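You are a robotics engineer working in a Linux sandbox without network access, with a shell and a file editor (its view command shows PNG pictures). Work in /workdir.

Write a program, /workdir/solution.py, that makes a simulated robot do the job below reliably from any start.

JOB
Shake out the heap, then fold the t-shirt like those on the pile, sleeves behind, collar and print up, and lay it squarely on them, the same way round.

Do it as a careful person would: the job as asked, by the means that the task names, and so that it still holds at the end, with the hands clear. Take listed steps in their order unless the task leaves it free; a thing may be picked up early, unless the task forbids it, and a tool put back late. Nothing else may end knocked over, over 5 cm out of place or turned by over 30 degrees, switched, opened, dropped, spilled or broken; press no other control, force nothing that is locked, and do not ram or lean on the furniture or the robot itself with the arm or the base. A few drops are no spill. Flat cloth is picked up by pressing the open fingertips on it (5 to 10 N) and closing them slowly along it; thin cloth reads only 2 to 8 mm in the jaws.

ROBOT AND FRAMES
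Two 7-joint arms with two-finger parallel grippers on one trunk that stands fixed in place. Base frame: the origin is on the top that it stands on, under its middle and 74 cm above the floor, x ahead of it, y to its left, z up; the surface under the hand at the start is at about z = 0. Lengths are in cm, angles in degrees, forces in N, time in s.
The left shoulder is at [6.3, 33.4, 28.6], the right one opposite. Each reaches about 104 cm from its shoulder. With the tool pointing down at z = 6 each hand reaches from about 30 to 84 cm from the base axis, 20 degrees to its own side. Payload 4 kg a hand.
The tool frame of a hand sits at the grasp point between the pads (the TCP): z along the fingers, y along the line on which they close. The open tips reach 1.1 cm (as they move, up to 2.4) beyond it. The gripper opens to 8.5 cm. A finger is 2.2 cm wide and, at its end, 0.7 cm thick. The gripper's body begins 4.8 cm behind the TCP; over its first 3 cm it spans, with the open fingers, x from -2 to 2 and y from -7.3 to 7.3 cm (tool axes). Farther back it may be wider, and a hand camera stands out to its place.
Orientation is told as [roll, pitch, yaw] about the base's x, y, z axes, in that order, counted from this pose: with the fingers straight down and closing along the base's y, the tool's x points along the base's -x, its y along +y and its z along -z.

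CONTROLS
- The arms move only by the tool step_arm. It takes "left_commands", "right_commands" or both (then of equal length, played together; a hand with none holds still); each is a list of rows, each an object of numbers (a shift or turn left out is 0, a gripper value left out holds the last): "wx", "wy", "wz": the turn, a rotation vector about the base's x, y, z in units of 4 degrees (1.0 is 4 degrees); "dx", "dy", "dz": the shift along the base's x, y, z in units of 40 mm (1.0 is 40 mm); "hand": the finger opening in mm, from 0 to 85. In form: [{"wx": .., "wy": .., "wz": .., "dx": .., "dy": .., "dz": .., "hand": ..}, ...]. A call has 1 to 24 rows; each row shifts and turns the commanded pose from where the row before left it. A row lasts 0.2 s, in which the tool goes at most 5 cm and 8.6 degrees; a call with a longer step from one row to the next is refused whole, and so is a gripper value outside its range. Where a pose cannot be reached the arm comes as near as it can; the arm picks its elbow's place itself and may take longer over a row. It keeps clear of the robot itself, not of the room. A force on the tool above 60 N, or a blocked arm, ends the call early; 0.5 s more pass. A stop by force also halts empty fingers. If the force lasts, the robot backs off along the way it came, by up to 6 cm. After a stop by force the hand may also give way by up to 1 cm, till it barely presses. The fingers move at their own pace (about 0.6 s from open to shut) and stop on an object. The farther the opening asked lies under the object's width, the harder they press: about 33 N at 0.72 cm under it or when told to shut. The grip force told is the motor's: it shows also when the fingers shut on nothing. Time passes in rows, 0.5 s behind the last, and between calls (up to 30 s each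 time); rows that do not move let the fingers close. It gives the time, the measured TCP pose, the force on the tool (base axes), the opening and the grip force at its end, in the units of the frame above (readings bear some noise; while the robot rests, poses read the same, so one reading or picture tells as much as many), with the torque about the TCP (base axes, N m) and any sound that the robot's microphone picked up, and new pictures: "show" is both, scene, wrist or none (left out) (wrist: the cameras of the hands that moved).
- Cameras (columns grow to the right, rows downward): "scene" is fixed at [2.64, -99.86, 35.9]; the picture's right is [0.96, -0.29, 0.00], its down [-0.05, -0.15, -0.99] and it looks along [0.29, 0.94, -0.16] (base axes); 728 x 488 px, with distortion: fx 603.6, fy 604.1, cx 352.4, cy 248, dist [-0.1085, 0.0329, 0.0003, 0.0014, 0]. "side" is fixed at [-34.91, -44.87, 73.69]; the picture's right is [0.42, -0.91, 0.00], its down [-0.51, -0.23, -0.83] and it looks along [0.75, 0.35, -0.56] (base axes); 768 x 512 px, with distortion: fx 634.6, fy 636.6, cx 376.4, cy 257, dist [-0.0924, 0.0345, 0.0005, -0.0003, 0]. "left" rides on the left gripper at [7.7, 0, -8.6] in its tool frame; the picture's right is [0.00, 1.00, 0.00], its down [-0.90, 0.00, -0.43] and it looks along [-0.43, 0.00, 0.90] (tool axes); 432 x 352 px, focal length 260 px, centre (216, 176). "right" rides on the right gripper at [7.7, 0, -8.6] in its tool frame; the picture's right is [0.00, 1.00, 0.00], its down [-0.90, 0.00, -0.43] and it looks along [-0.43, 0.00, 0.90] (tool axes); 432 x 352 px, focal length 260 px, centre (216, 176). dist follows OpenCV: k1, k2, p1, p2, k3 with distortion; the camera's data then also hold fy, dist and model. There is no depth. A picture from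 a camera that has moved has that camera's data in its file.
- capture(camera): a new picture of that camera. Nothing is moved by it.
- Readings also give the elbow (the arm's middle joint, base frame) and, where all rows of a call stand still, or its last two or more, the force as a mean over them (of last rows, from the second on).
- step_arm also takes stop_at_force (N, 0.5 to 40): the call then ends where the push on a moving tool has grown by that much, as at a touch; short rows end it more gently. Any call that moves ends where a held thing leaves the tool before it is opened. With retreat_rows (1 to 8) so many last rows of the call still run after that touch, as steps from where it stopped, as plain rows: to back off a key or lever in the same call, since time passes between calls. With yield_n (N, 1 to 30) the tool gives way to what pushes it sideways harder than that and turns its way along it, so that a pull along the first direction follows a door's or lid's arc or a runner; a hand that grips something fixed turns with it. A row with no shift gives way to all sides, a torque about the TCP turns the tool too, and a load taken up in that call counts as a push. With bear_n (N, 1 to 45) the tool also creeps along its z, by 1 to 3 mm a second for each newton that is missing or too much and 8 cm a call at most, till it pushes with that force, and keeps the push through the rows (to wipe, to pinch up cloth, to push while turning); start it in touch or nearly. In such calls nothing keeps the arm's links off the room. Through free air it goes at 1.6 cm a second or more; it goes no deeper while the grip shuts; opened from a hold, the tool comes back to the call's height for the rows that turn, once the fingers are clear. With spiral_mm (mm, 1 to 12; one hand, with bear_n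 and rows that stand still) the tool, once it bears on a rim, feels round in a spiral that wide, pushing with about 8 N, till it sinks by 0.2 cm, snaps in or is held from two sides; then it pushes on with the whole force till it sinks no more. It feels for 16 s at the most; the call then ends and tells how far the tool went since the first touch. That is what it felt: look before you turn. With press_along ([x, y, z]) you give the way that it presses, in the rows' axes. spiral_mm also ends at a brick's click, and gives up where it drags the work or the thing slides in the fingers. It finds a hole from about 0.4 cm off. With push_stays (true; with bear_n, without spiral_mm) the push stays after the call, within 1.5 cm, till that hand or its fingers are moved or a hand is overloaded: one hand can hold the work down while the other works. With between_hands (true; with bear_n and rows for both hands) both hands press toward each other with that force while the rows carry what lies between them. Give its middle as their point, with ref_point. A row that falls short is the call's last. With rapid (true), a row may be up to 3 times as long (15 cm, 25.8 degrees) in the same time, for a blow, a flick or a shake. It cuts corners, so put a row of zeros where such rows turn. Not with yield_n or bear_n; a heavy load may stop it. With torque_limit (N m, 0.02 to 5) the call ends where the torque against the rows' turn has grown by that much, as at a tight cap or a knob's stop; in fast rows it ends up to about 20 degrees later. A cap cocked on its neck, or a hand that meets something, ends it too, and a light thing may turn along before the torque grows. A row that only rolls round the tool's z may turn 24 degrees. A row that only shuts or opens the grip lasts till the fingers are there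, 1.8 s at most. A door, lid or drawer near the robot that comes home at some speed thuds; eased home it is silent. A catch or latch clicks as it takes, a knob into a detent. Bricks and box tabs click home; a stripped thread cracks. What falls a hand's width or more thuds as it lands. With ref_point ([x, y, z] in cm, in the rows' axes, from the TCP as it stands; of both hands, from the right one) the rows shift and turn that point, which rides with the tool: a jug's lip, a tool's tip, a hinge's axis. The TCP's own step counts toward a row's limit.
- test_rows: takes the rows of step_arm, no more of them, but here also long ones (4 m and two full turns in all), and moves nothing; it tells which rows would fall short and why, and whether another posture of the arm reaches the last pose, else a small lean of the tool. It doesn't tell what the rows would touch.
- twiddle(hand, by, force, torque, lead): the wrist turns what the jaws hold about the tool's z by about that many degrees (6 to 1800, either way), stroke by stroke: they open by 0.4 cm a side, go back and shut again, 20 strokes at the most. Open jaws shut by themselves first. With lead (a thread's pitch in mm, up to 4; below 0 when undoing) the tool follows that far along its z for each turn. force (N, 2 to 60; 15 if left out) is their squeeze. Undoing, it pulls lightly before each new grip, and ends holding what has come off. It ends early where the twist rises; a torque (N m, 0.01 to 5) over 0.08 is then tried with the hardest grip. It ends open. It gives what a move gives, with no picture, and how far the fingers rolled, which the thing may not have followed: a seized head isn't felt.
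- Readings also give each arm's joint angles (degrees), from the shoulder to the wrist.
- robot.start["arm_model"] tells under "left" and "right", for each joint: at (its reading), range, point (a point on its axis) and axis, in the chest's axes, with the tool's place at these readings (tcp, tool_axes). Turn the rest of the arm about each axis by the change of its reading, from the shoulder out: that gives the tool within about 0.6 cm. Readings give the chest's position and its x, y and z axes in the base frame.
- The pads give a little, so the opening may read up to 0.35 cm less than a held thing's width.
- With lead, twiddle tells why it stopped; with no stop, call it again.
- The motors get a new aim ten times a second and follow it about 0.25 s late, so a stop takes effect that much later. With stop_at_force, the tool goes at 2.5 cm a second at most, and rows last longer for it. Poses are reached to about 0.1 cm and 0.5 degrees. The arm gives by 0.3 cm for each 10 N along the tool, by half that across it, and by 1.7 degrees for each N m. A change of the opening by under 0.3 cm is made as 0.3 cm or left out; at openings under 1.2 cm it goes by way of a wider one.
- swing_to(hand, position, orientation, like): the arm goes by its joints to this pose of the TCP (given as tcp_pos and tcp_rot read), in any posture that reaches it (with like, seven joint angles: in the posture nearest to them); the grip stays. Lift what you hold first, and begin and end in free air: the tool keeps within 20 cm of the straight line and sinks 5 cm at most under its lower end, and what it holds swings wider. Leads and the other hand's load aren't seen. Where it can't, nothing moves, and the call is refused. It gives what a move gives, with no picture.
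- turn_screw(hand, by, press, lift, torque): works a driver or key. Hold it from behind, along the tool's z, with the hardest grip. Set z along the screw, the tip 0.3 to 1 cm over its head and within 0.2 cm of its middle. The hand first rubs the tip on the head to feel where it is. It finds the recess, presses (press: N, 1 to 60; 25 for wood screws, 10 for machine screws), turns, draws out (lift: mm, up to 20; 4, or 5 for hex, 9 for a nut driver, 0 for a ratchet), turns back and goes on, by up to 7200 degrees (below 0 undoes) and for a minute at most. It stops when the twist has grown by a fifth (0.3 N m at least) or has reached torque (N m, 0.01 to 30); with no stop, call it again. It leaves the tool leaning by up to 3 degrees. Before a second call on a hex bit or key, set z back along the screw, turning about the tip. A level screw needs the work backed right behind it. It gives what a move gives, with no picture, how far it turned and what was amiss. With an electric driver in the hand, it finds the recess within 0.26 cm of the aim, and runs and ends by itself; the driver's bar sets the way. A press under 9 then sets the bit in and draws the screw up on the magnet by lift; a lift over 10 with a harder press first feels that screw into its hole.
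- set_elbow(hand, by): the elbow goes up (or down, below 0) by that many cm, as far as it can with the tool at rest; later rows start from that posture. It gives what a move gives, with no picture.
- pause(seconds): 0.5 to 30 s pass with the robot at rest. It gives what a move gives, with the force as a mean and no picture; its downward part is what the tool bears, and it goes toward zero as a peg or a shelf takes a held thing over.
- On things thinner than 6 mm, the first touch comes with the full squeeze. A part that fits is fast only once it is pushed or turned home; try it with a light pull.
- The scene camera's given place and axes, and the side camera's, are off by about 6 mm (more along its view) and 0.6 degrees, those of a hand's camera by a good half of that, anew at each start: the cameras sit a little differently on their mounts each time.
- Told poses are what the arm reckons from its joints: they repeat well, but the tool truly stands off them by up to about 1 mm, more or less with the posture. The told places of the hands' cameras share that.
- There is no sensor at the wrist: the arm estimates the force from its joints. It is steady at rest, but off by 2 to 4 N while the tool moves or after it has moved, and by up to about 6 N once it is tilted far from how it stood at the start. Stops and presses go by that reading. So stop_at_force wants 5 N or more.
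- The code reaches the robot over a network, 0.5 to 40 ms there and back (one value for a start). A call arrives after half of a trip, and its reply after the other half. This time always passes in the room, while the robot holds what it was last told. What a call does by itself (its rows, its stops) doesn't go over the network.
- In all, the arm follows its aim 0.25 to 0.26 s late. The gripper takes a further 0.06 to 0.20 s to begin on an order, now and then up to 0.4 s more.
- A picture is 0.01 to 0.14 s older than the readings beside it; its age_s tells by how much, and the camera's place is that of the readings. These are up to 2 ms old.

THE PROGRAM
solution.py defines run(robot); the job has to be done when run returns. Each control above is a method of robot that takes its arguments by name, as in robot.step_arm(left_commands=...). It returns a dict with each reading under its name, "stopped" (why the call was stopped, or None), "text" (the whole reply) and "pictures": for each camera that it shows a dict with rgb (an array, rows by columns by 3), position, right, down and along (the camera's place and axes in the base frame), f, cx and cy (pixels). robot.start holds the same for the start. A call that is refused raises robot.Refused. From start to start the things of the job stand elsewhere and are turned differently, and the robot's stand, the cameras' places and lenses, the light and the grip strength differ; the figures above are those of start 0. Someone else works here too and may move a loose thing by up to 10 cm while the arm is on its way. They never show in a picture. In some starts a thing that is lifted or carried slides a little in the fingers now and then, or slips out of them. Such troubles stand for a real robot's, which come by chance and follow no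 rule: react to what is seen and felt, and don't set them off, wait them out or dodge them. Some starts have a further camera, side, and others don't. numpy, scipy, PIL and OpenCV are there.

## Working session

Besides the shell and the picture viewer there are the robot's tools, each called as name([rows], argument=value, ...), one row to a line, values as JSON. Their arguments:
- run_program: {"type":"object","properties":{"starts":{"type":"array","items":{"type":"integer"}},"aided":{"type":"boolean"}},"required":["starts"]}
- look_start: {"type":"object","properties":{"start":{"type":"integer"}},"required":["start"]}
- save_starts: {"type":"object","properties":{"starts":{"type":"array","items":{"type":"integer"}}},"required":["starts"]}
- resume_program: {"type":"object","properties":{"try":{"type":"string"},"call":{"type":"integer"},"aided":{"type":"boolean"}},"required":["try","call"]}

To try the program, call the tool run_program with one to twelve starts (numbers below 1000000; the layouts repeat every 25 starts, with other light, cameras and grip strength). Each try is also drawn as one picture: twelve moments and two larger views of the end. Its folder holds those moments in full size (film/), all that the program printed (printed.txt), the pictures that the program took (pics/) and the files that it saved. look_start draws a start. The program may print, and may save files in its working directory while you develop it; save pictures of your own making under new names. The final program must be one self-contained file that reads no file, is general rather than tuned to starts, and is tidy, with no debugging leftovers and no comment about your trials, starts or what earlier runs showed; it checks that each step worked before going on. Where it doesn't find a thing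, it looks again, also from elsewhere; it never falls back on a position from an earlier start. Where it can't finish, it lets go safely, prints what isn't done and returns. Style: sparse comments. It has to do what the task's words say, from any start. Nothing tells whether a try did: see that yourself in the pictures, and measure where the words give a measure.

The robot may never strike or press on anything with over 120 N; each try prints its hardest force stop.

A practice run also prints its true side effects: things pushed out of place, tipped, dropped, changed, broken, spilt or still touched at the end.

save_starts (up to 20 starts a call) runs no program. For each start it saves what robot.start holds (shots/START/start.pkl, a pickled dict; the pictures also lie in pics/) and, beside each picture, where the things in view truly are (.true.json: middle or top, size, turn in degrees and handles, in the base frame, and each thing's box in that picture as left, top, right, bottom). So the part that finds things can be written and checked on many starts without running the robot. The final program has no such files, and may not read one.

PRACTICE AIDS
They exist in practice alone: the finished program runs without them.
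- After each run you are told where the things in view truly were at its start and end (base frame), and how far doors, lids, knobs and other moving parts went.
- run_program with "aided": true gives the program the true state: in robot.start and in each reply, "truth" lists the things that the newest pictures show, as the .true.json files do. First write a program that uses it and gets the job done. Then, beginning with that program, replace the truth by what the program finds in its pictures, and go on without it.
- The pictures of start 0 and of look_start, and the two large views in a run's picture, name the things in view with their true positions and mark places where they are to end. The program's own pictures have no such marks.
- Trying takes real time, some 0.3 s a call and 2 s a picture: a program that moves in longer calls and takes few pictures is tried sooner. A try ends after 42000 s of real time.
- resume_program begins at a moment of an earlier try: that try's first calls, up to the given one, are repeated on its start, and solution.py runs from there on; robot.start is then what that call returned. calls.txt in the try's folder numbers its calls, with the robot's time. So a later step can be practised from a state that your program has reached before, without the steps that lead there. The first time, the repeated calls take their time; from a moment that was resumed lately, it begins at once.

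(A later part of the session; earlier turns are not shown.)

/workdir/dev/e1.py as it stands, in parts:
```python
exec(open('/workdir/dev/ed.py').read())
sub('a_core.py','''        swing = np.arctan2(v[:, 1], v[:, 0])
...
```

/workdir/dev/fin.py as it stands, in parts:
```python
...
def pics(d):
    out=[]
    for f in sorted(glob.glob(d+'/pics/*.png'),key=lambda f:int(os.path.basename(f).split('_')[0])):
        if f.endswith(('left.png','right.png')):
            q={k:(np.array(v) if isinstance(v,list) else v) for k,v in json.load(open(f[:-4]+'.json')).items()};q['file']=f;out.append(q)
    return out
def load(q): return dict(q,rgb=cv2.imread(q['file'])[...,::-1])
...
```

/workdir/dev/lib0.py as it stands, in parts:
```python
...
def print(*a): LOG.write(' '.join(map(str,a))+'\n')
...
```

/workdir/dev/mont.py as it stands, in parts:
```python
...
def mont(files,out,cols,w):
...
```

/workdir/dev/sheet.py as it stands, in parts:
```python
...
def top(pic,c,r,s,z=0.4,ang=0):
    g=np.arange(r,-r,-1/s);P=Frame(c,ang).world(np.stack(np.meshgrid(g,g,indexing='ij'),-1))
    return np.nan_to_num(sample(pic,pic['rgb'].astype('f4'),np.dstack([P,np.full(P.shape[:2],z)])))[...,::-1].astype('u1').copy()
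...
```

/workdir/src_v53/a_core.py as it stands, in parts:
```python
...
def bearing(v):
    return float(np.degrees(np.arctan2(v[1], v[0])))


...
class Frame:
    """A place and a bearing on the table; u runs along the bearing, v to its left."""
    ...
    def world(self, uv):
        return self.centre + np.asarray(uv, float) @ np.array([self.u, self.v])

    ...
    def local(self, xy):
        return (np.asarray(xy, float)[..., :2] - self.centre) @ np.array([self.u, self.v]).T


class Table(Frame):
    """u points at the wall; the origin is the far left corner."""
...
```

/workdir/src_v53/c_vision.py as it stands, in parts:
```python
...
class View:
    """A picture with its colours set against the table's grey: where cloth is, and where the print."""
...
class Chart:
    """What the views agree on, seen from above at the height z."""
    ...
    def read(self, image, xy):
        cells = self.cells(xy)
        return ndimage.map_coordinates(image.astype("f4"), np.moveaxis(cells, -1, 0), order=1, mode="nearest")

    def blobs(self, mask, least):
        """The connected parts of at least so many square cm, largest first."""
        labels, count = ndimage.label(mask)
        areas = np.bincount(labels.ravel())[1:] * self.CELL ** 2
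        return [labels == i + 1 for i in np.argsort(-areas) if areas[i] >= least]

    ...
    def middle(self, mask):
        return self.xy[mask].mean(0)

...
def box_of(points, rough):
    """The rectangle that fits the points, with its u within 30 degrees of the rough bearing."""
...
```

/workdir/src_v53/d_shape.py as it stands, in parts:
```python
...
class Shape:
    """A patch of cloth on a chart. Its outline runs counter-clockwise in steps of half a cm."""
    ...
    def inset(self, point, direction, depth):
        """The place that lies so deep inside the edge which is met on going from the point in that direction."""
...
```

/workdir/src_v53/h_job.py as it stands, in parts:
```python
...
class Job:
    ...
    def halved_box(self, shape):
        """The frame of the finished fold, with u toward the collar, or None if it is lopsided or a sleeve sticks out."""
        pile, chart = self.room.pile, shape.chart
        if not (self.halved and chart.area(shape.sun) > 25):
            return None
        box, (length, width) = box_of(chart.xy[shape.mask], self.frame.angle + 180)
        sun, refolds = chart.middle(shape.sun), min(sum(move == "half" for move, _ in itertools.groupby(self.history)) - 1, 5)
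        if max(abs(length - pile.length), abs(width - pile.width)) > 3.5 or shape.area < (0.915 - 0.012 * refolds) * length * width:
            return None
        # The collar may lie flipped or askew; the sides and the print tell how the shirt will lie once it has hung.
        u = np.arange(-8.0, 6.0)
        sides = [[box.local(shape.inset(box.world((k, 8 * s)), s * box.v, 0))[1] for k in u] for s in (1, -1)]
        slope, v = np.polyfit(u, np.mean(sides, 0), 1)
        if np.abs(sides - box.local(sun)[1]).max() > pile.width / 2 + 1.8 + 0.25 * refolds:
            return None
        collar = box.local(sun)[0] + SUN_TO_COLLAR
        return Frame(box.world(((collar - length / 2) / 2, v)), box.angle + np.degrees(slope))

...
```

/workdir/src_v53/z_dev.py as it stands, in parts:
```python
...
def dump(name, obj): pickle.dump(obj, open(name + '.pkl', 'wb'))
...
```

```bash
cd /workdir && cat src/c_vision.py; ls runs | tail -50 | tr '\n' ' '
```

```text
# ---------------------------------------------------------------- pictures

def rays(pic, points):
    d = np.asarray(points, float) - pic["position"]
    depth = d @ pic["along"]
    near = np.maximum(depth, 1e-3)
    return d @ pic["right"] / near, d @ pic["down"] / near, depth


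def project(pic, points):
    x, y, depth = rays(pic, points)
    r2 = x * x + y * y
    hidden = (depth < 1) | (r2 > 1.5)
    if "dist" in pic:
        k1, k2, p1, p2, k3 = pic["dist"]
        gain = 1 + k1 * r2 + k2 * r2 ** 2 + k3 * r2 ** 3
        x, y = (x * gain + 2 * p1 * x * y + p2 * (r2 + 2 * x * x),
                y * gain + p1 * (r2 + 2 * y * y) + 2 * p2 * x * y)
    u, v = pic["cx"] + pic["f"] * x, pic["cy"] + pic.get("fy", pic["f"]) * y
    return np.where(hidden, -9, u).astype("f4"), np.where(hidden, -9, v).astype("f4")


def sample(pic, image, points):
    """The image's values at a grid of points; NaN where they are out of view."""
    u, v = project(pic, points)
    return cv2.remap(image, u, v, cv2.INTER_LINEAR, borderMode=cv2.BORDER_CONSTANT, borderValue=[np.nan] * 4)


def logs(rgb, blur=0.7):
    return np.log(cv2.GaussianBlur(rgb.astype("f4"), (0, 0), blur) + 6)


def tealness(lg):
    return np.minimum(lg[..., 1], lg[..., 2] + 0.12) - lg[..., 0] - 1.5 * np.maximum(lg[..., 2] - lg[..., 1] - 0.15, 0)


def yellowness(lg):
    return (lg[..., 0] + lg[..., 1]) / 2 - lg[..., 2]


def behind_fingers(x, y):
    return ((y > 0.1 + np.clip(np.abs(x) - 0.5, 0, 0.2)) & (np.abs(x) > 0.29)) | (y > 0.52)


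def blocked(pic, room, poses, own=None):
    """Where the robot itself is in the picture."""
    height, width = pic["rgb"].shape[:2]
    mask = np.zeros((height, width), "u1")
    rods = Room.FIXED + list(room.bases.values())
    balls = [(c, r) for a, b, r in rods for c in np.linspace(a, b, int(np.linalg.norm(np.subtract(a, b)) / r) + 2)]
    for hand, p in poses.items():
        body = list(zip(room.arms[hand].body(p)[0][0], Arm.RADII + 1.0))
        balls += body[:3] if hand == own else body
    for centre, radius in balls:
        depth = rays(pic, centre)[2]
        u, v = project(pic, centre)
        if depth > radius and u != -9:
            reach = np.linalg.norm(centre - pic["position"])
            cv2.circle(mask, (int(u), int(v)), int(pic["f"] * radius * reach / depth ** 2), 1, -1)
    if own:
        y, x = (np.mgrid[:height, :width] - np.array([pic["cy"], pic["cx"]])[:, None, None]) / pic["f"]
        bright = pic["rgb"].max(-1)
        dark = ndimage.binary_opening(bright < 0.62 * np.median(bright), iterations=2, border_value=1)
        mask |= ndimage.binary_dilation(dark & behind_fingers(x * 1.1, y + 0.06), iterations=7)
    return mask > 0


def find_table(pics):
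    """Fits the table's outline: it is grey, and the wall and the floor around it are warmer in colour."""
    images = []
    for pic in pics:
        lg = logs(pic["rgb"], 0.9)
        lg[(tealness(lg) > 0.15) | (lg.max(-1) < np.log(40))] = np.nan
        images.append(lg[..., 0] - lg[..., 2] + 0.25 * lg[..., 1])
        images.append(lg[..., 0] - lg[..., 2])

    def steps(angle, wall, side, lengthwise, far):
        frame = Frame((0, 0), angle)
        grid = np.stack(np.meshgrid(wall, side, indexing="ij"), -1)
        points = np.dstack([frame.world(grid), np.zeros(grid.shape[:2])])
        total = 0
        for pic, image in zip(pics, images[(0 if far else 1)::2]):
            seen = sample(pic, image, points)
            seen = seen if lengthwise else seen.T
            total = total + np.nan_to_num(np.clip(seen[2:] - seen[:-2], -0.15, 0.15))
        return np.pad(total, ((1, 1), (0, 0)))

    grid = np.arange(-130.0, 130.5)
    depth, length = (int(s) for s in TABLE_SIZE)
    best = (-np.inf,)
    for angle in np.arange(-75, 76, 1.5):
        ends = np.cumsum(ndimage.maximum_filter1d(steps(angle, grid, grid, True, False), 1, 0), 1)
        sides = np.cumsum(steps(angle, grid, grid, False, False), 1)
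        u, v = np.meshgrid(np.arange(150, 130 + depth), np.arange(135, 125 + length), indexing="ij")
        edges = [ends[u, v] - ends[u, v - length], ends[u - depth, v - length] - ends[u - depth, v],
                 sides[v, u] - sides[v, u - depth], sides[v - length, u - depth] - sides[v - length, u]]
        score = sum(ndimage.uniform_filter(np.sign(e) * np.abs(e) ** 0.8, 3) for e in edges)
        i = np.unravel_index(score.argmax(), score.shape)
        best = max(best, (score[i], angle, grid[u[i]], grid[v[i]]))
    _, rough, wall, side = best
    offsets = wall + np.arange(-6, 6, 0.4)
    fits = []
    for angle in rough + np.arange(-2.5, 2.6, 0.5):
        score = steps(angle, offsets, side - np.arange(2, length - 2), True, True).sum(1)
        fits.append((score.max(), angle, offsets[score.argmax()]))
    _, angle, wall = max(fits)
    return Table(Frame((0, 0), angle).world([wall, side]), angle)


class View:
    """A picture with its colours set against the table's grey: where cloth is, and where the print."""

    def __init__(self, pic, room, poses, own=None):
        self.pic = pic
        hidden = blocked(pic, room, poses, own)
        lg = logs(pic["rgb"], 0.5)
        grid = np.stack(np.meshgrid(*(-np.arange(3, s - 2, 1.5) for s in TABLE_SIZE)), -1)
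        grey = sample(pic, np.where((hidden | (tealness(lg) > 0.15))[..., None], np.nan, lg),
                      np.dstack([room.table.world(grid), np.zeros(grid.shape[:2])])).reshape(-1, 3)
        grey = grey[np.isfinite(grey[:, 0])]
        if len(grey) > 40:
            lg = lg - np.median(grey - grey.mean(1, keepdims=True), axis=0).astype("f4")
        teal = tealness(lg)
        level = np.median(teal[teal > 0.3]) if (teal > 0.3).sum() > 50 else 0.6
        teal = np.clip(teal / np.clip(0.75 * level, 0.35, 0.6), 0, 1)
        lit = lg.max(-1) > np.log(26)
        warm = (lg[..., 0] - lg[..., 2] > 0.35) & (lg[..., 0] > np.log(45))
        sun = self.print_in(lg, warm, teal > 0.5)
        whole = ndimage.binary_closing((teal > 0.5) | sun, iterations=4)
        holes, count = ndimage.label(ndimage.binary_fill_holes(whole) & ~whole)
        printed = ndimage.mean(warm | ndimage.binary_dilation(sun, iterations=20), holes, np.arange(count + 1))
        holes = (holes > 0) & (printed > 0.2)[holes]  # in a bright picture the print's rays are washed out
        rim = (whole | holes) & ndimage.binary_dilation(sun | holes, iterations=7)
        self.layers = np.dstack([np.maximum(teal * lit, rim), sun | holes, lg[..., 1]]).astype("f4")
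        self.layers[hidden & (self.layers[..., 0] < 0.7)] = np.nan

    @staticmethod
    def print_in(lg, warm, teal):
        """The warm patches that lie in teal; strong yellow may also lie at its edge."""
        labels, count = ndimage.label(warm)
        index = np.arange(count + 1)
        ring = np.where(ndimage.maximum_filter(labels, 7) > 0, 0, ndimage.maximum_filter(labels, 11))
        cloth, other = (np.bincount(ring.ravel(), mask.ravel(), count + 1) for mask in (teal, ~teal))
        share = cloth / (cloth + other + 1)
        yellow = ndimage.mean((yellowness(lg) > 0.9) & (lg[..., 0] - lg[..., 1] < 0.35), labels, index)
        within = (index > 0) & (share > 0.62)
        beside = np.isin(index, labels[ndimage.binary_dilation(within[labels], iterations=6)])
        enclosed = beside & (other < 0.3 * cloth + 10)
        return ((index > 0) & (within | enclosed | ((yellow > 0.25) & (beside | (share > 0.2)))))[labels]


class Chart:
    """What the views agree on, seen from above at the height z."""

    CELL = 0.25

    def __init__(self, views, table, z=0.4):
        self.table, self.views, self.z = table, views, z
        grid = np.stack(np.meshgrid(*(-np.arange(-4, s + 4, self.CELL) for s in TABLE_SIZE), indexing="ij"), -1)
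        self.xy = table.world(grid)
        points = np.dstack([self.xy, np.full(grid.shape[:2], z)])
        self.layers = np.array([sample(v.pic, v.layers, points) for v in views])
        known = np.isfinite(self.layers[..., 0])
        self.count = known.sum(0)
        self.on_table = table.inside(self.xy) > 0
        cloth = np.where(known, self.layers[..., 0], 1).min(0) > 0.5
        self.cloth = ndimage.binary_opening(cloth & (self.count > 0), iterations=1)
        self.sun = np.nan_to_num(self.layers[..., 1]).max(0) > 0.5

    def cells(self, xy):
        return (4 - self.table.local(xy)) / self.CELL

    def place(self, cells):
        return self.table.world(4 - np.asarray(cells, float) * self.CELL)

    def read(self, image, xy):
        cells = self.cells(xy)
        return ndimage.map_coordinates(image.astype("f4"), np.moveaxis(cells, -1, 0), order=1, mode="nearest")

    def blobs(self, mask, least):
        """The connected parts of at least so many square cm, largest first."""
        labels, count = ndimage.label(mask)
        areas = np.bincount(labels.ravel())[1:] * self.CELL ** 2
        return [labels == i + 1 for i in np.argsort(-areas) if areas[i] >= least]

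    def behind(self, pile):
        """Where the pile stands, or hides the table from one of the views."""
        eyes = [np.array(view.pic["position"]) for view in self.views]
        places = [self.xy] + [self.xy + (e[:2] - self.xy) * (pile.top - self.z) / (e[2] - self.z) for e in eyes]
        return np.min([pile.distance(xy) for xy in places], 0) < -1.5

    def unseen_rim(self, mask):
        """The cells next to a part that none of the views shows."""
        return ndimage.binary_dilation(mask, iterations=2) & (self.count == 0) & self.on_table

    def middle(self, mask):
        return self.xy[mask].mean(0)

    def area(self, mask):
        return mask.sum() * self.CELL ** 2


class Pile(Frame):
    """The top shirt of the pile; u points at its collar."""

    def __init__(self, centre, angle, length, width, top):
        super().__init__(centre, angle)
        self.length, self.width, self.top = length, width, top

    def distance(self, xy):
        """How far points are outside the pile and its board."""
        out = np.abs(self.local(xy)) - [self.length / 2 + 3, self.width / 2 + 3]
        return np.linalg.norm(np.maximum(out, 0), axis=-1) + np.minimum(out.max(-1), 0)


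def box_of(points, rough):
    """The rectangle that fits the points, with its u within 30 degrees of the rough bearing."""
    fits = []
    for angle in rough + np.arange(-30, 30, 0.5):
        uv = Frame((0, 0), angle).local(points)
        low, high = np.percentile(uv, [1.5, 98.5], axis=0)
        fits.append((np.prod(high - low), angle))
    frame = Frame((0, 0), min(fits)[1])
    low, high = np.percentile(frame.local(points), [0.3, 99.7], axis=0)
    return Frame(frame.world((low + high) / 2), frame.angle), high - low


def locate_sun(views, table, near):
    """Where the middle of the print is, from two or more views, or None."""
    lines = []
    for view in views:
        chart = Chart([view], table, 4.0)
        suns = chart.blobs(ndimage.binary_opening(chart.sun & chart.cloth, iterations=5), 8)
        suns = [chart.middle(s) for s in suns if np.linalg.norm(chart.middle(s) - near) < 16 and not chart.unseen_rim(s).any()]
        if suns:
            lines.append((np.array(view.pic["position"]), unit(at(suns[0], 4.0) - view.pic["position"])))
    if len(lines) < 2:
        return None
    flat = [np.eye(3) - np.outer(d, d) for _, d in lines]
    return np.linalg.lstsq(sum(flat), sum(f @ p for f, (p, _) in zip(flat, lines)), rcond=None)[0]


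def read_pile(views, table, near):
    """Measures a folded shirt with its print up, or gives None."""
    sun = locate_sun(views, table, near)
    if sun is None:
        return None
    chart = Chart(views, table, sun[2] - 0.4)
    tops = [b for b in chart.blobs(ndimage.binary_fill_holes(chart.cloth), 200) if chart.read(b, sun[None])[0] > 0.5]
    if not tops or chart.area(chart.unseen_rim(tops[0])) > 4:
        return None
    top = ndimage.binary_opening(tops[0], iterations=4)
    box, (length, width) = box_of(chart.xy[top], bearing(chart.middle(top) - sun[:2]))
    if not (15 < width < 26 and 18 < length < 30 and chart.area(top) > 0.8 * length * width):
        return None
    # The box misses the rounded sides and the points of the collar.
    return Pile(box.world([0.45, 0]), box.angle, length + 1.1, width + 0.8, sun[2] + 0.5)
049_start893 049_start898 050_start900 050_start901 050_start902 050_start903 050_start904 050_start905 050_start906 050_start907 050_start908 050_start909 050_start910 050_start911 051_start912 051_start913 051_start914 051_start915 051_start916 051_start917 051_start918 051_start919 051_start920 051_start921 051_start922 051_start923 052_start924 052_start926 052_start927 052_start930 052_start931 052_start932 052_start935 052_start938 052_start943 052_start945 052_start947 052_start951 053_start950 053_start953 053_start954 053_start957 053_start958 053_start959 053_start960 053_start961 053_start968 053_start972 053_start974 053_start976 
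```

View /workdir/dev/a.png

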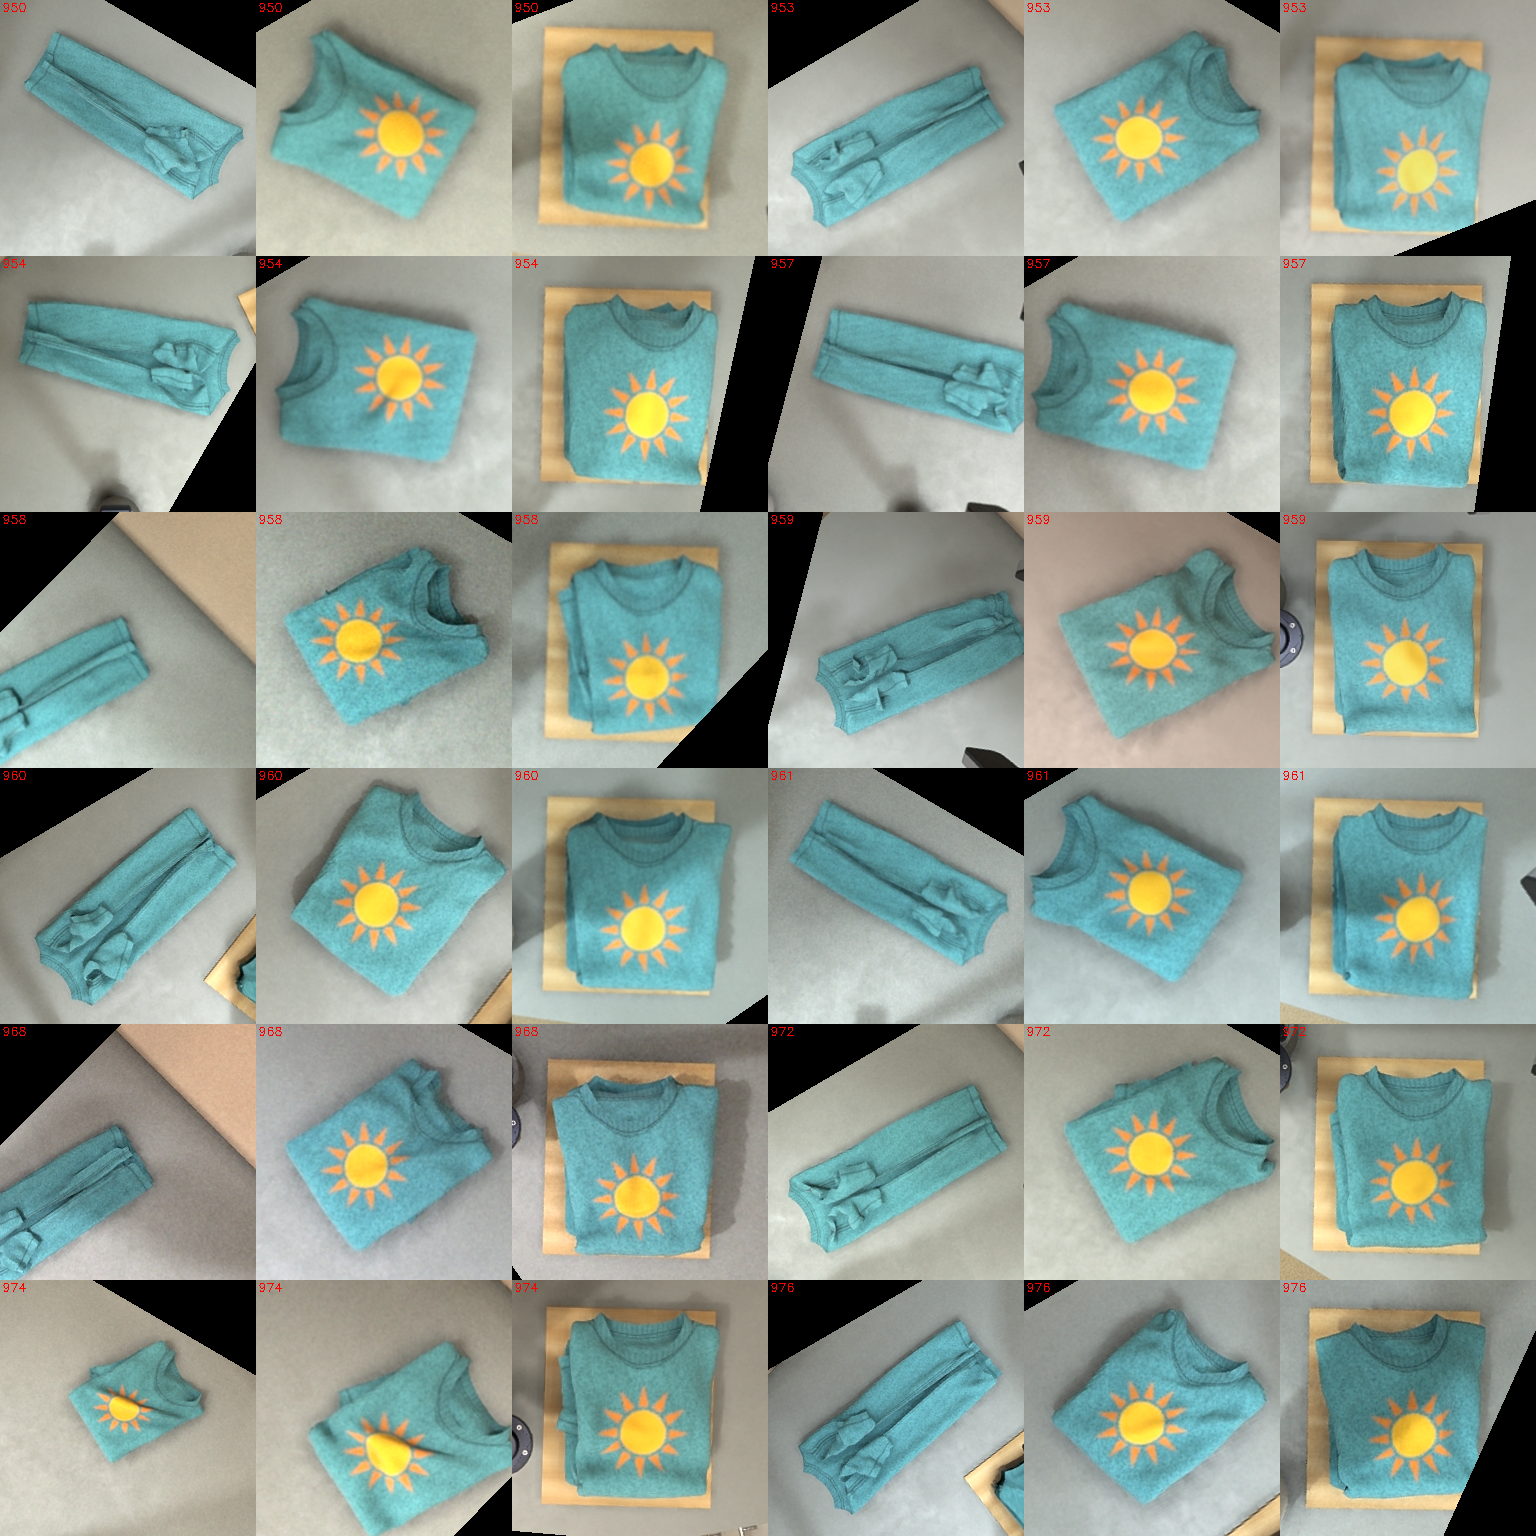

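```bash
cd /workdir && sed -n 1,25p dev/sheet.py && grep -n "class Table" -A14 src/a_core.py src/b_motion.py | head -30; cat > dev/fin7.py <<'E'
# side profiles of the halved shirt
exec(open('/workdir/dev/fin.py').read().split("\nif __name")[0])
import matplotlib
E
python3 -c "import matplotlib" ; cat dev/fin2.py
```

```text
# sheet.py RUN tags(comma) [half-size cm] [px per cm] [cols] [starts]: top views at the looks
exec(open('/workdir/dev/load.py').read())
def getview(d,i):
    q,png,poses,own,tb=pickle.load(open(f'{d}/v{i:03d}.pkl','rb'));q['rgb']=cv2.imdecode(png,1);return q,poses,own,tb
def top(pic,c,r,s,z=0.4,ang=0):
    g=np.arange(r,-r,-1/s);P=Frame(c,ang).world(np.stack(np.meshgrid(g,g,indexing='ij'),-1))
    return np.nan_to_num(sample(pic,pic['rgb'].astype('f4'),np.dstack([P,np.full(P.shape[:2],z)])))[...,::-1].astype('u1').copy()
def dirs(run): return sorted(glob.glob(f'/workdir/runs/{int(run):03d}_start*'),key=lambda d:int(d.split('start')[-1]))
if __name__=='__main__':
    a=sys.argv;r=float(a[3]) if len(a)>3 else 30;s=float(a[4]) if len(a)>4 else 4;ims=[]
    for d in dirs(a[1]):
        if len(a)>6 and d.split('start')[-1] not in a[6].split(','): continue
        for tag in a[2].split(','):
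            f=f'{d}/look_{tag}.pkl'
            if not os.path.exists(f): continue
            i,t,c=pickle.load(open(f,'rb'));im=top(getview(d,i)[0],c,r,s)
            im=np.clip(im*(200/max(np.percentile(im,97),1)),0,255).astype('u1')
            for k,p in enumerate(t.get('own_corners',[])+[t.get('neck',[0,0,0])]): cv2.circle(im,(int((r-p[1]+c[1])*s),int((r-p[0]+c[0])*s)),2,[(0,0,255),(255,0,255),(0,255,255)][k//2],-1)
            cv2.putText(im,d.split('start')[-1]+':'+tag,(2,14),0,.5,(0,0,255),1);ims.append(im)
    mont(ims,'/workdir/dev/a.png',int(a[5]) if len(a)>5 else 6,ims[0].shape[1])
src/a_core.py:137:class Table(Frame):
src/a_core.py-138-    """u points at the wall; the origin is the far left corner."""
src/a_core.py-139-
src/a_core.py-140-    def from_wall(self, points):
src/a_core.py-141-        return -self.local(points)[..., 0]
src/a_core.py-142-
src/a_core.py-143-    def inside(self, points):
src/a_core.py-144-        uv = self.local(points)
src/a_core.py-145-        return np.minimum(-uv, uv + TABLE_SIZE).min(-1)
src/a_core.py-146-
src/a_core.py-147-
src/a_core.py-148-# ---------------------------------------------------------------- the arms
src/a_core.py-149-
src/a_core.py-150-class Arm:
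src/a_core.py-151-    """Elbow-up kinematics of one arm and a model of its bulk as balls."""
exec(open('/workdir/dev/fin.py').read().split("\nif __name__")[0])
a=sys.argv;ims=[];r,s=16,10
for item in a[2:]:
    n,x,y,t=item.split(',');d=f'/workdir/runs/{int(a[1]):03d}_start{n}';P=pics(d);F=Frame((float(x),float(y)),float(t)+90);R=np.zeros((2,4))
    for k in range(4):
        q=P[k-4];b=min(P[-14:-4],key=lambda p:np.linalg.norm(p['position']-q['position']));pair=[]
        for j,p in enumerate((b,q)):
            im=top(load(p),F.centre,r,s,4.5,F.angle);f=cv2.GaussianBlur(im,(0,0),1).astype('f4')+1
            g=np.log(f[...,1]/f[...,2]);c=np.median(g[90:120,120:200]);m=(g>0.55*c)&(f.sum(-1)>60)
            m=ndimage.binary_fill_holes(m);m=ndimage.binary_opening(m,iterations=1);L,_=ndimage.label(m);m=L==L[160,160]
            uv=r-np.argwhere(m)/s;R[j,k]=np.sort(uv@[(1,0),(0,1),(-1,0),(0,-1)][k])[-15]
            pair.append(np.clip(im*(205/max(np.percentile(im,97),1)),0,255).astype('u1'))
        if k==2:
            im=np.vstack([pair[0][190:],pair[1][190:]]);im[[int((r+11.45)*s)-190,int((r+11.45)*s)-60]]=(0,0,255);cv2.putText(im,n,(2,14),0,.5,(0,0,255),1);ims.append(im)
    print(n,'bare',R[0],'after',R[1],'over',R[1]-R[0],'size',R[0][:2]+R[0][2:],R[1][:2]+R[1][2:])
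mont(ims,'/workdir/dev/a.png',4,ims[0].shape[1])Traceback (most recent call last):
  File "<string>", line 1, in <module>
    import matplotlib
ModuleNotFoundError: No module named 'matplotlib'
```

```bash
cd /workdir && cat > dev/fin7.py <<'E'
# side profiles of every halved shirt seen in final-build runs
exec(open('/workdir/dev/fin.py').read().split("\nif __name")[0])
import types
blocked=lambda pic,*a:np.zeros(pic['rgb'].shape[:2],bool)
out=[]
for run,lst in ((51,'p51'),(53,'p53')):
  for item in open(f'/workdir/dev/{lst}.txt').read().split():
    n,x,y,t=item.split(',');P=pics(f'/workdir/runs/{run:03d}_start{n}');F=Frame((float(x),float(y)),float(t)+90);L=[]
    for i,q in enumerate(P):
        d=q['along']-.22*q['down'];p=q['position']+d*q['position'][2]/-d[2]
        if 32<q['position'][2]<50 and np.linalg.norm(p[:2]-F.centre)>19: L.append((i,q,p))
    for i,q,p in L:
        table=Table(p[:2]+30,0);v=View(load(q),types.SimpleNamespace(table=table),None);c=Chart([v],table,1.5)
        B=[b for b in c.blobs(c.cloth,250) if np.linalg.norm(c.middle(b)-p[:2])<10]
        if not B: continue
        s=Shape(c,B[0])
        if not(300<s.area<480 and c.area(s.sun)>25): continue
        box,(l,w)=box_of(c.xy[s.mask],bearing(s.centre-c.middle(s.sun)))
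        if s.area<.8*l*w: continue
        u=np.arange(-9,8.1,.5)
        try: S=np.array([[box.local(s.inset(box.world((k,8*z)),z*box.v,0))[1] for k in u] for z in (1,-1)])
        except Trouble: continue
        im=top(load(q),box.centre,15,6,1.5,box.angle);im=np.clip(im*(215/max(np.percentile(im,97),1)),0,255).astype('u1')
        out.append((n,i,len(P)-i,S,box.local(c.middle(s.sun)),l,w,s.area,im))
pickle.dump(out,open('/workdir/dev/halved.pkl','wb'))
E
time python3 dev/fin7.py; cat > dev/fin8.py <<'E'
exec(open('/workdir/dev/fin.py').read().split("\nif __name")[0])
ims=[]
for n,i,left,S,sun,l,w,area,im in pickle.load(open('/workdir/dev/halved.pkl','rb')):
    A=np.abs(S-sun[1])[:,2:-4:2]
    step=(A[:,2:]-A[:,:-2]).max(1)
    low=A[:,:9].max(1)
    print(n,left,'fill %.3f'%(area/l/w),'max',A.max(1).round(1),'low',low.round(1),'step',step.round(2))
    cv2.putText(im,f'{n}-{left} {step.max():.2f} {low.max():.1f}',(2,11),0,.4,(0,0,255),1);ims.append(im)
mont(ims,'/workdir/dev/a.png',8,180)
E
python3 dev/fin8.py
```

```text
912 20 fill 0.934 max [8. 9.] low [7.9 8.8] step [0.2 0.2]
913 14 fill 0.936 max [9.7 9.1] low [9.7 9.1] step [1.2 0.7]
914 14 fill 0.958 max [8.9 8.4] low [8.9 8.4] step [0.  0.3]
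915 14 fill 0.930 max [9.9 8.6] low [9.9 8.6] step [ 0.9 -0. ]
916 14 fill 0.968 max [8.9 8.2] low [8.9 8.2] step [0.3 0.1]
917 14 fill 0.941 max [9.7 7.8] low [9.7 7.7] step [0.4 0.2]
918 245 fill 0.932 max [10.8 10.5] low [10.8 10.5] step [0.4 1.5]
918 224 fill 0.899 max [11.7  9.5] low [11.7  9.5] step [2.1 0.1]
918 187 fill 0.957 max [ 9.2 10.3] low [ 9.2 10.3] step [0.  0.3]
918 175 fill 0.946 max [10.1 11.3] low [ 9.7 10.8] step [0.5 0.4]
918 130 fill 0.814 max [13.6  9.3] low [13.6  8.8] step [0.1 0.5]
918 98 fill 0.914 max [9.1 9.3] low [9.1 9.3] step [1.9 0.1]
918 86 fill 0.926 max [9.5 9. ] low [9.5 9. ] step [2.7 0.3]
918 74 fill 0.942 max [9.  9.1] low [9. 9.] step [2.4 0.4]
918 64 fill 0.960 max [9.  8.8] low [9.  8.8] step [2.6 0.3]
918 20 fill 0.944 max [9.3 9.1] low [9.3 9.1] step [0.8 0.2]
919 14 fill 0.960 max [8.2 9.3] low [8.2 9.3] step [0.9 0.2]
920 14 fill 0.938 max [9.1 9.2] low [9.  9.2] step [ 0.8 -0.1]
921 16 fill 0.983 max [7.5 8.6] low [7.5 8.6] step [0.1 0.1]
922 73 fill 0.970 max [8.1 9.3] low [8.1 9.3] step [0.3 0.3]
922 14 fill 0.980 max [7.4 9.4] low [7.4 9.4] step [0.1 0.1]
923 14 fill 0.969 max [8.4 8.7] low [8.4 8.7] step [0.1 0.1]
950 48 fill 0.901 max [9.4 9.1] low [9.4 9.1] step [-0.1  1.2]
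950 14 fill 0.950 max [9.3 7.4] low [9.2 7.4] step [0.1 0.2]
953 14 fill 0.971 max [8.7 8.2] low [8.7 8.2] step [0.1 0.2]
954 14 fill 0.960 max [10.4  7.7] low [9.8 7.7] step [0.3 0.2]
957 14 fill 0.980 max [8.4 8.2] low [8.4 8.2] step [0.2 0.2]
958 22 fill 0.962 max [7.3 9.9] low [7.3 9.9] step [0.2 0.5]
959 14 fill 0.966 max [8.6 8.5] low [8.6 8.5] step [0.3 0.2]
960 14 fill 0.941 max [ 8.9 10.1] low [8.5 9.9] step [0.3 0.4]
961 14 fill 0.945 max [8.8 7.5] low [8.7 7.4] step [0.5 0.1]
968 14 fill 0.974 max [8. 9.] low [8. 9.] step [0.  0.5]
972 14 fill 0.941 max [9.4 9. ] low [9.4 9. ] step [1.  0.3]
974 38 fill 0.934 max [10.1  8.4] low [10.1  8.4] step [1.8 0.2]
974 26 fill 0.940 max [9.8 8.8] low [9.8 8.6] step [1.7 0.2]
976 14 fill 0.952 max [8.7 9.1] low [8.7 9. ] step [0.2 0.3]
real	0m16.591s
user	0m15.394s
sys	0m0.973s
```

View /workdir/dev/a.png

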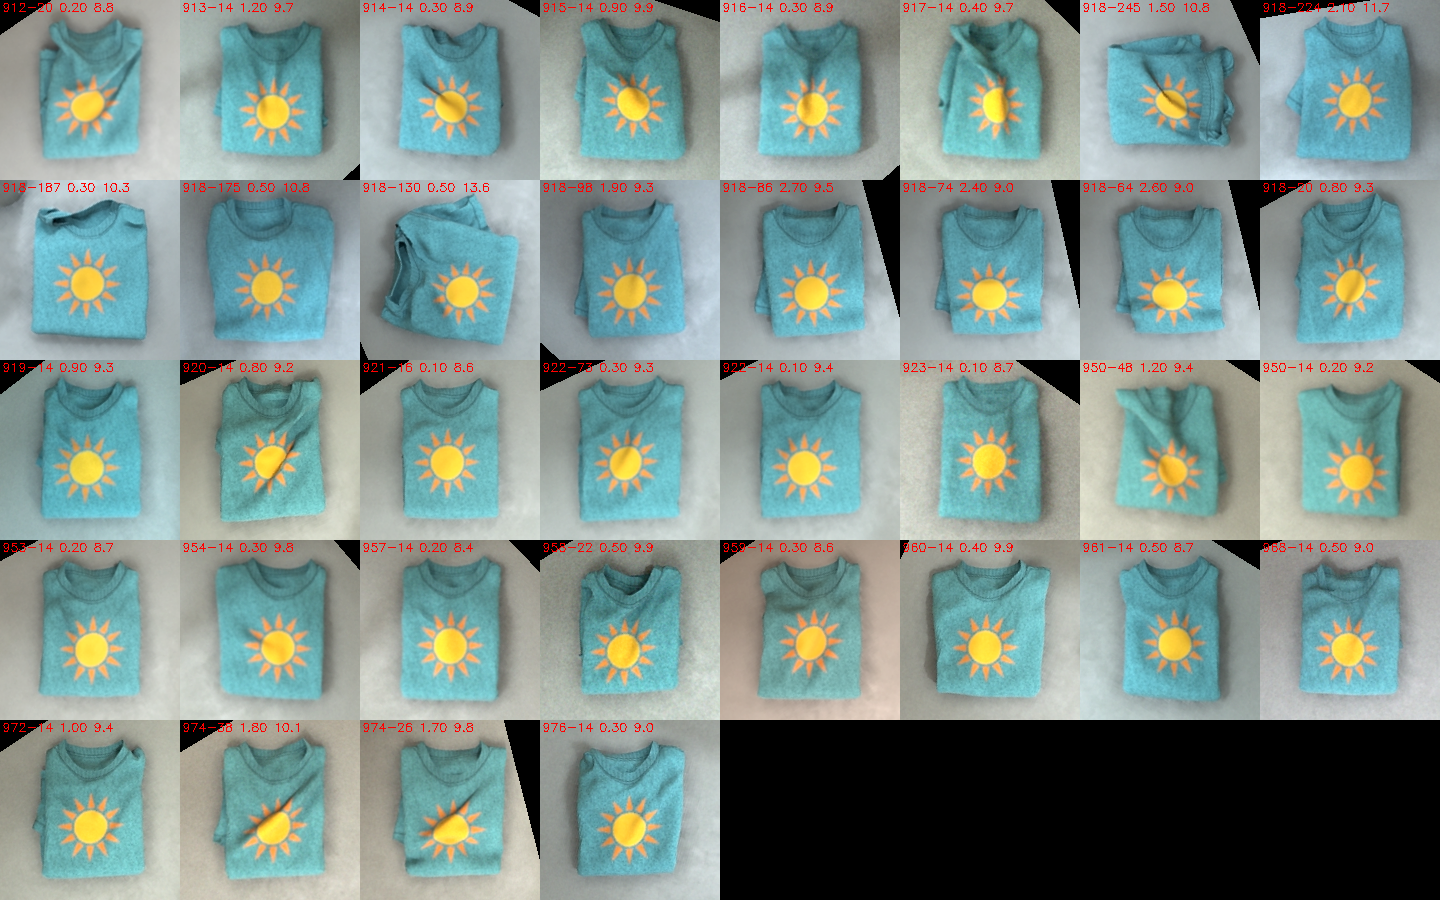

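```bash
cd /workdir && python3 - <<'E'
exec(open('/workdir/dev/ed.py').read())
s=open('/workdir/src/h_job.py').read()
a="""        if np.abs(sides - box.local(sun)[1]).max() > pile.width / 2 + 1.8 + 0.25 * refolds:
            return None
"""
b="""        reach = np.abs(sides - box.local(sun)[1])
        cuff = (reach[:, 2:] - reach[:, :-2]).max()  # a cuff that peeps out makes a step in a side
        if reach.max() > pile.width / 2 + 1.8 + 0.25 * refolds or cuff > 0.95 + 0.25 * refolds:
            return None
"""
assert s.count(a)==1
open('/workdir/src/h_job.py','w').write(s.replace(a,b))
E
cat src/[a-y]_*.py > solution.py && cp solution.py final_v54.py && cp -r src src_v54 && diff final_v53.py solution.py; python3 -c "
import solution, numpy as np, pickle
for n,i,left,S,sun,*_ in pickle.load(open('dev/halved.pkl','rb')):
    sides=[list(r) for r in S[:,2:-4:2]]; reach=np.abs(sides-sun[1]); c=(reach[:,2:]-reach[:,:-2]).max()
    if c>.95: print(n,left,round(c,2),end='; ')
"; echo; for d in runs/053_*; do echo $d $(wc -l < $d/calls.txt) $(tail -1 $d/calls.txt | cut -c1-60) $(stat -c %y $d/calls.txt | cut -c12-19); done
```

```text
1813c1813,1815
<         if np.abs(sides - box.local(sun)[1]).max() > pile.width / 2 + 1.8 + 0.25 * refolds:
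---
>         reach = np.abs(sides - box.local(sun)[1])
>         cuff = (reach[:, 2:] - reach[:, :-2]).max()  # a cuff that peeps out makes a step in a side
>         if reach.max() > pile.width / 2 + 1.8 + 0.25 * refolds or cuff > 0.95 + 0.25 * refolds:
913 14 1.2; 918 245 1.5; 918 224 2.1; 918 98 1.9; 918 86 2.7; 918 74 2.4; 918 64 2.6; 950 48 1.2; 972 14 1.0; 974 38 1.8; 974 26 1.7; 
runs/053_start950 403 403 882.6 s capture 00:00:00
runs/053_start953 198 198 434.4 s capture 00:00:00
runs/053_start954 173 173 372.2 s capture 00:00:00
runs/053_start957 169 169 360.1 s capture 00:00:00
runs/053_start958 232 232 459.7 s capture 00:00:00
runs/053_start959 233 233 486.7 s capture 00:00:00
runs/053_start960 170 170 379.7 s capture 00:00:00
runs/053_start961 180 180 412.4 s capture 00:00:00
runs/053_start968 196 196 425.0 s capture 00:00:00
runs/053_start972 241 241 540.9 s capture 00:00:00
runs/053_start974 305 305 610.7 s capture 00:00:00
runs/053_start976 165 165 361.0 s capture 00:00:00
```

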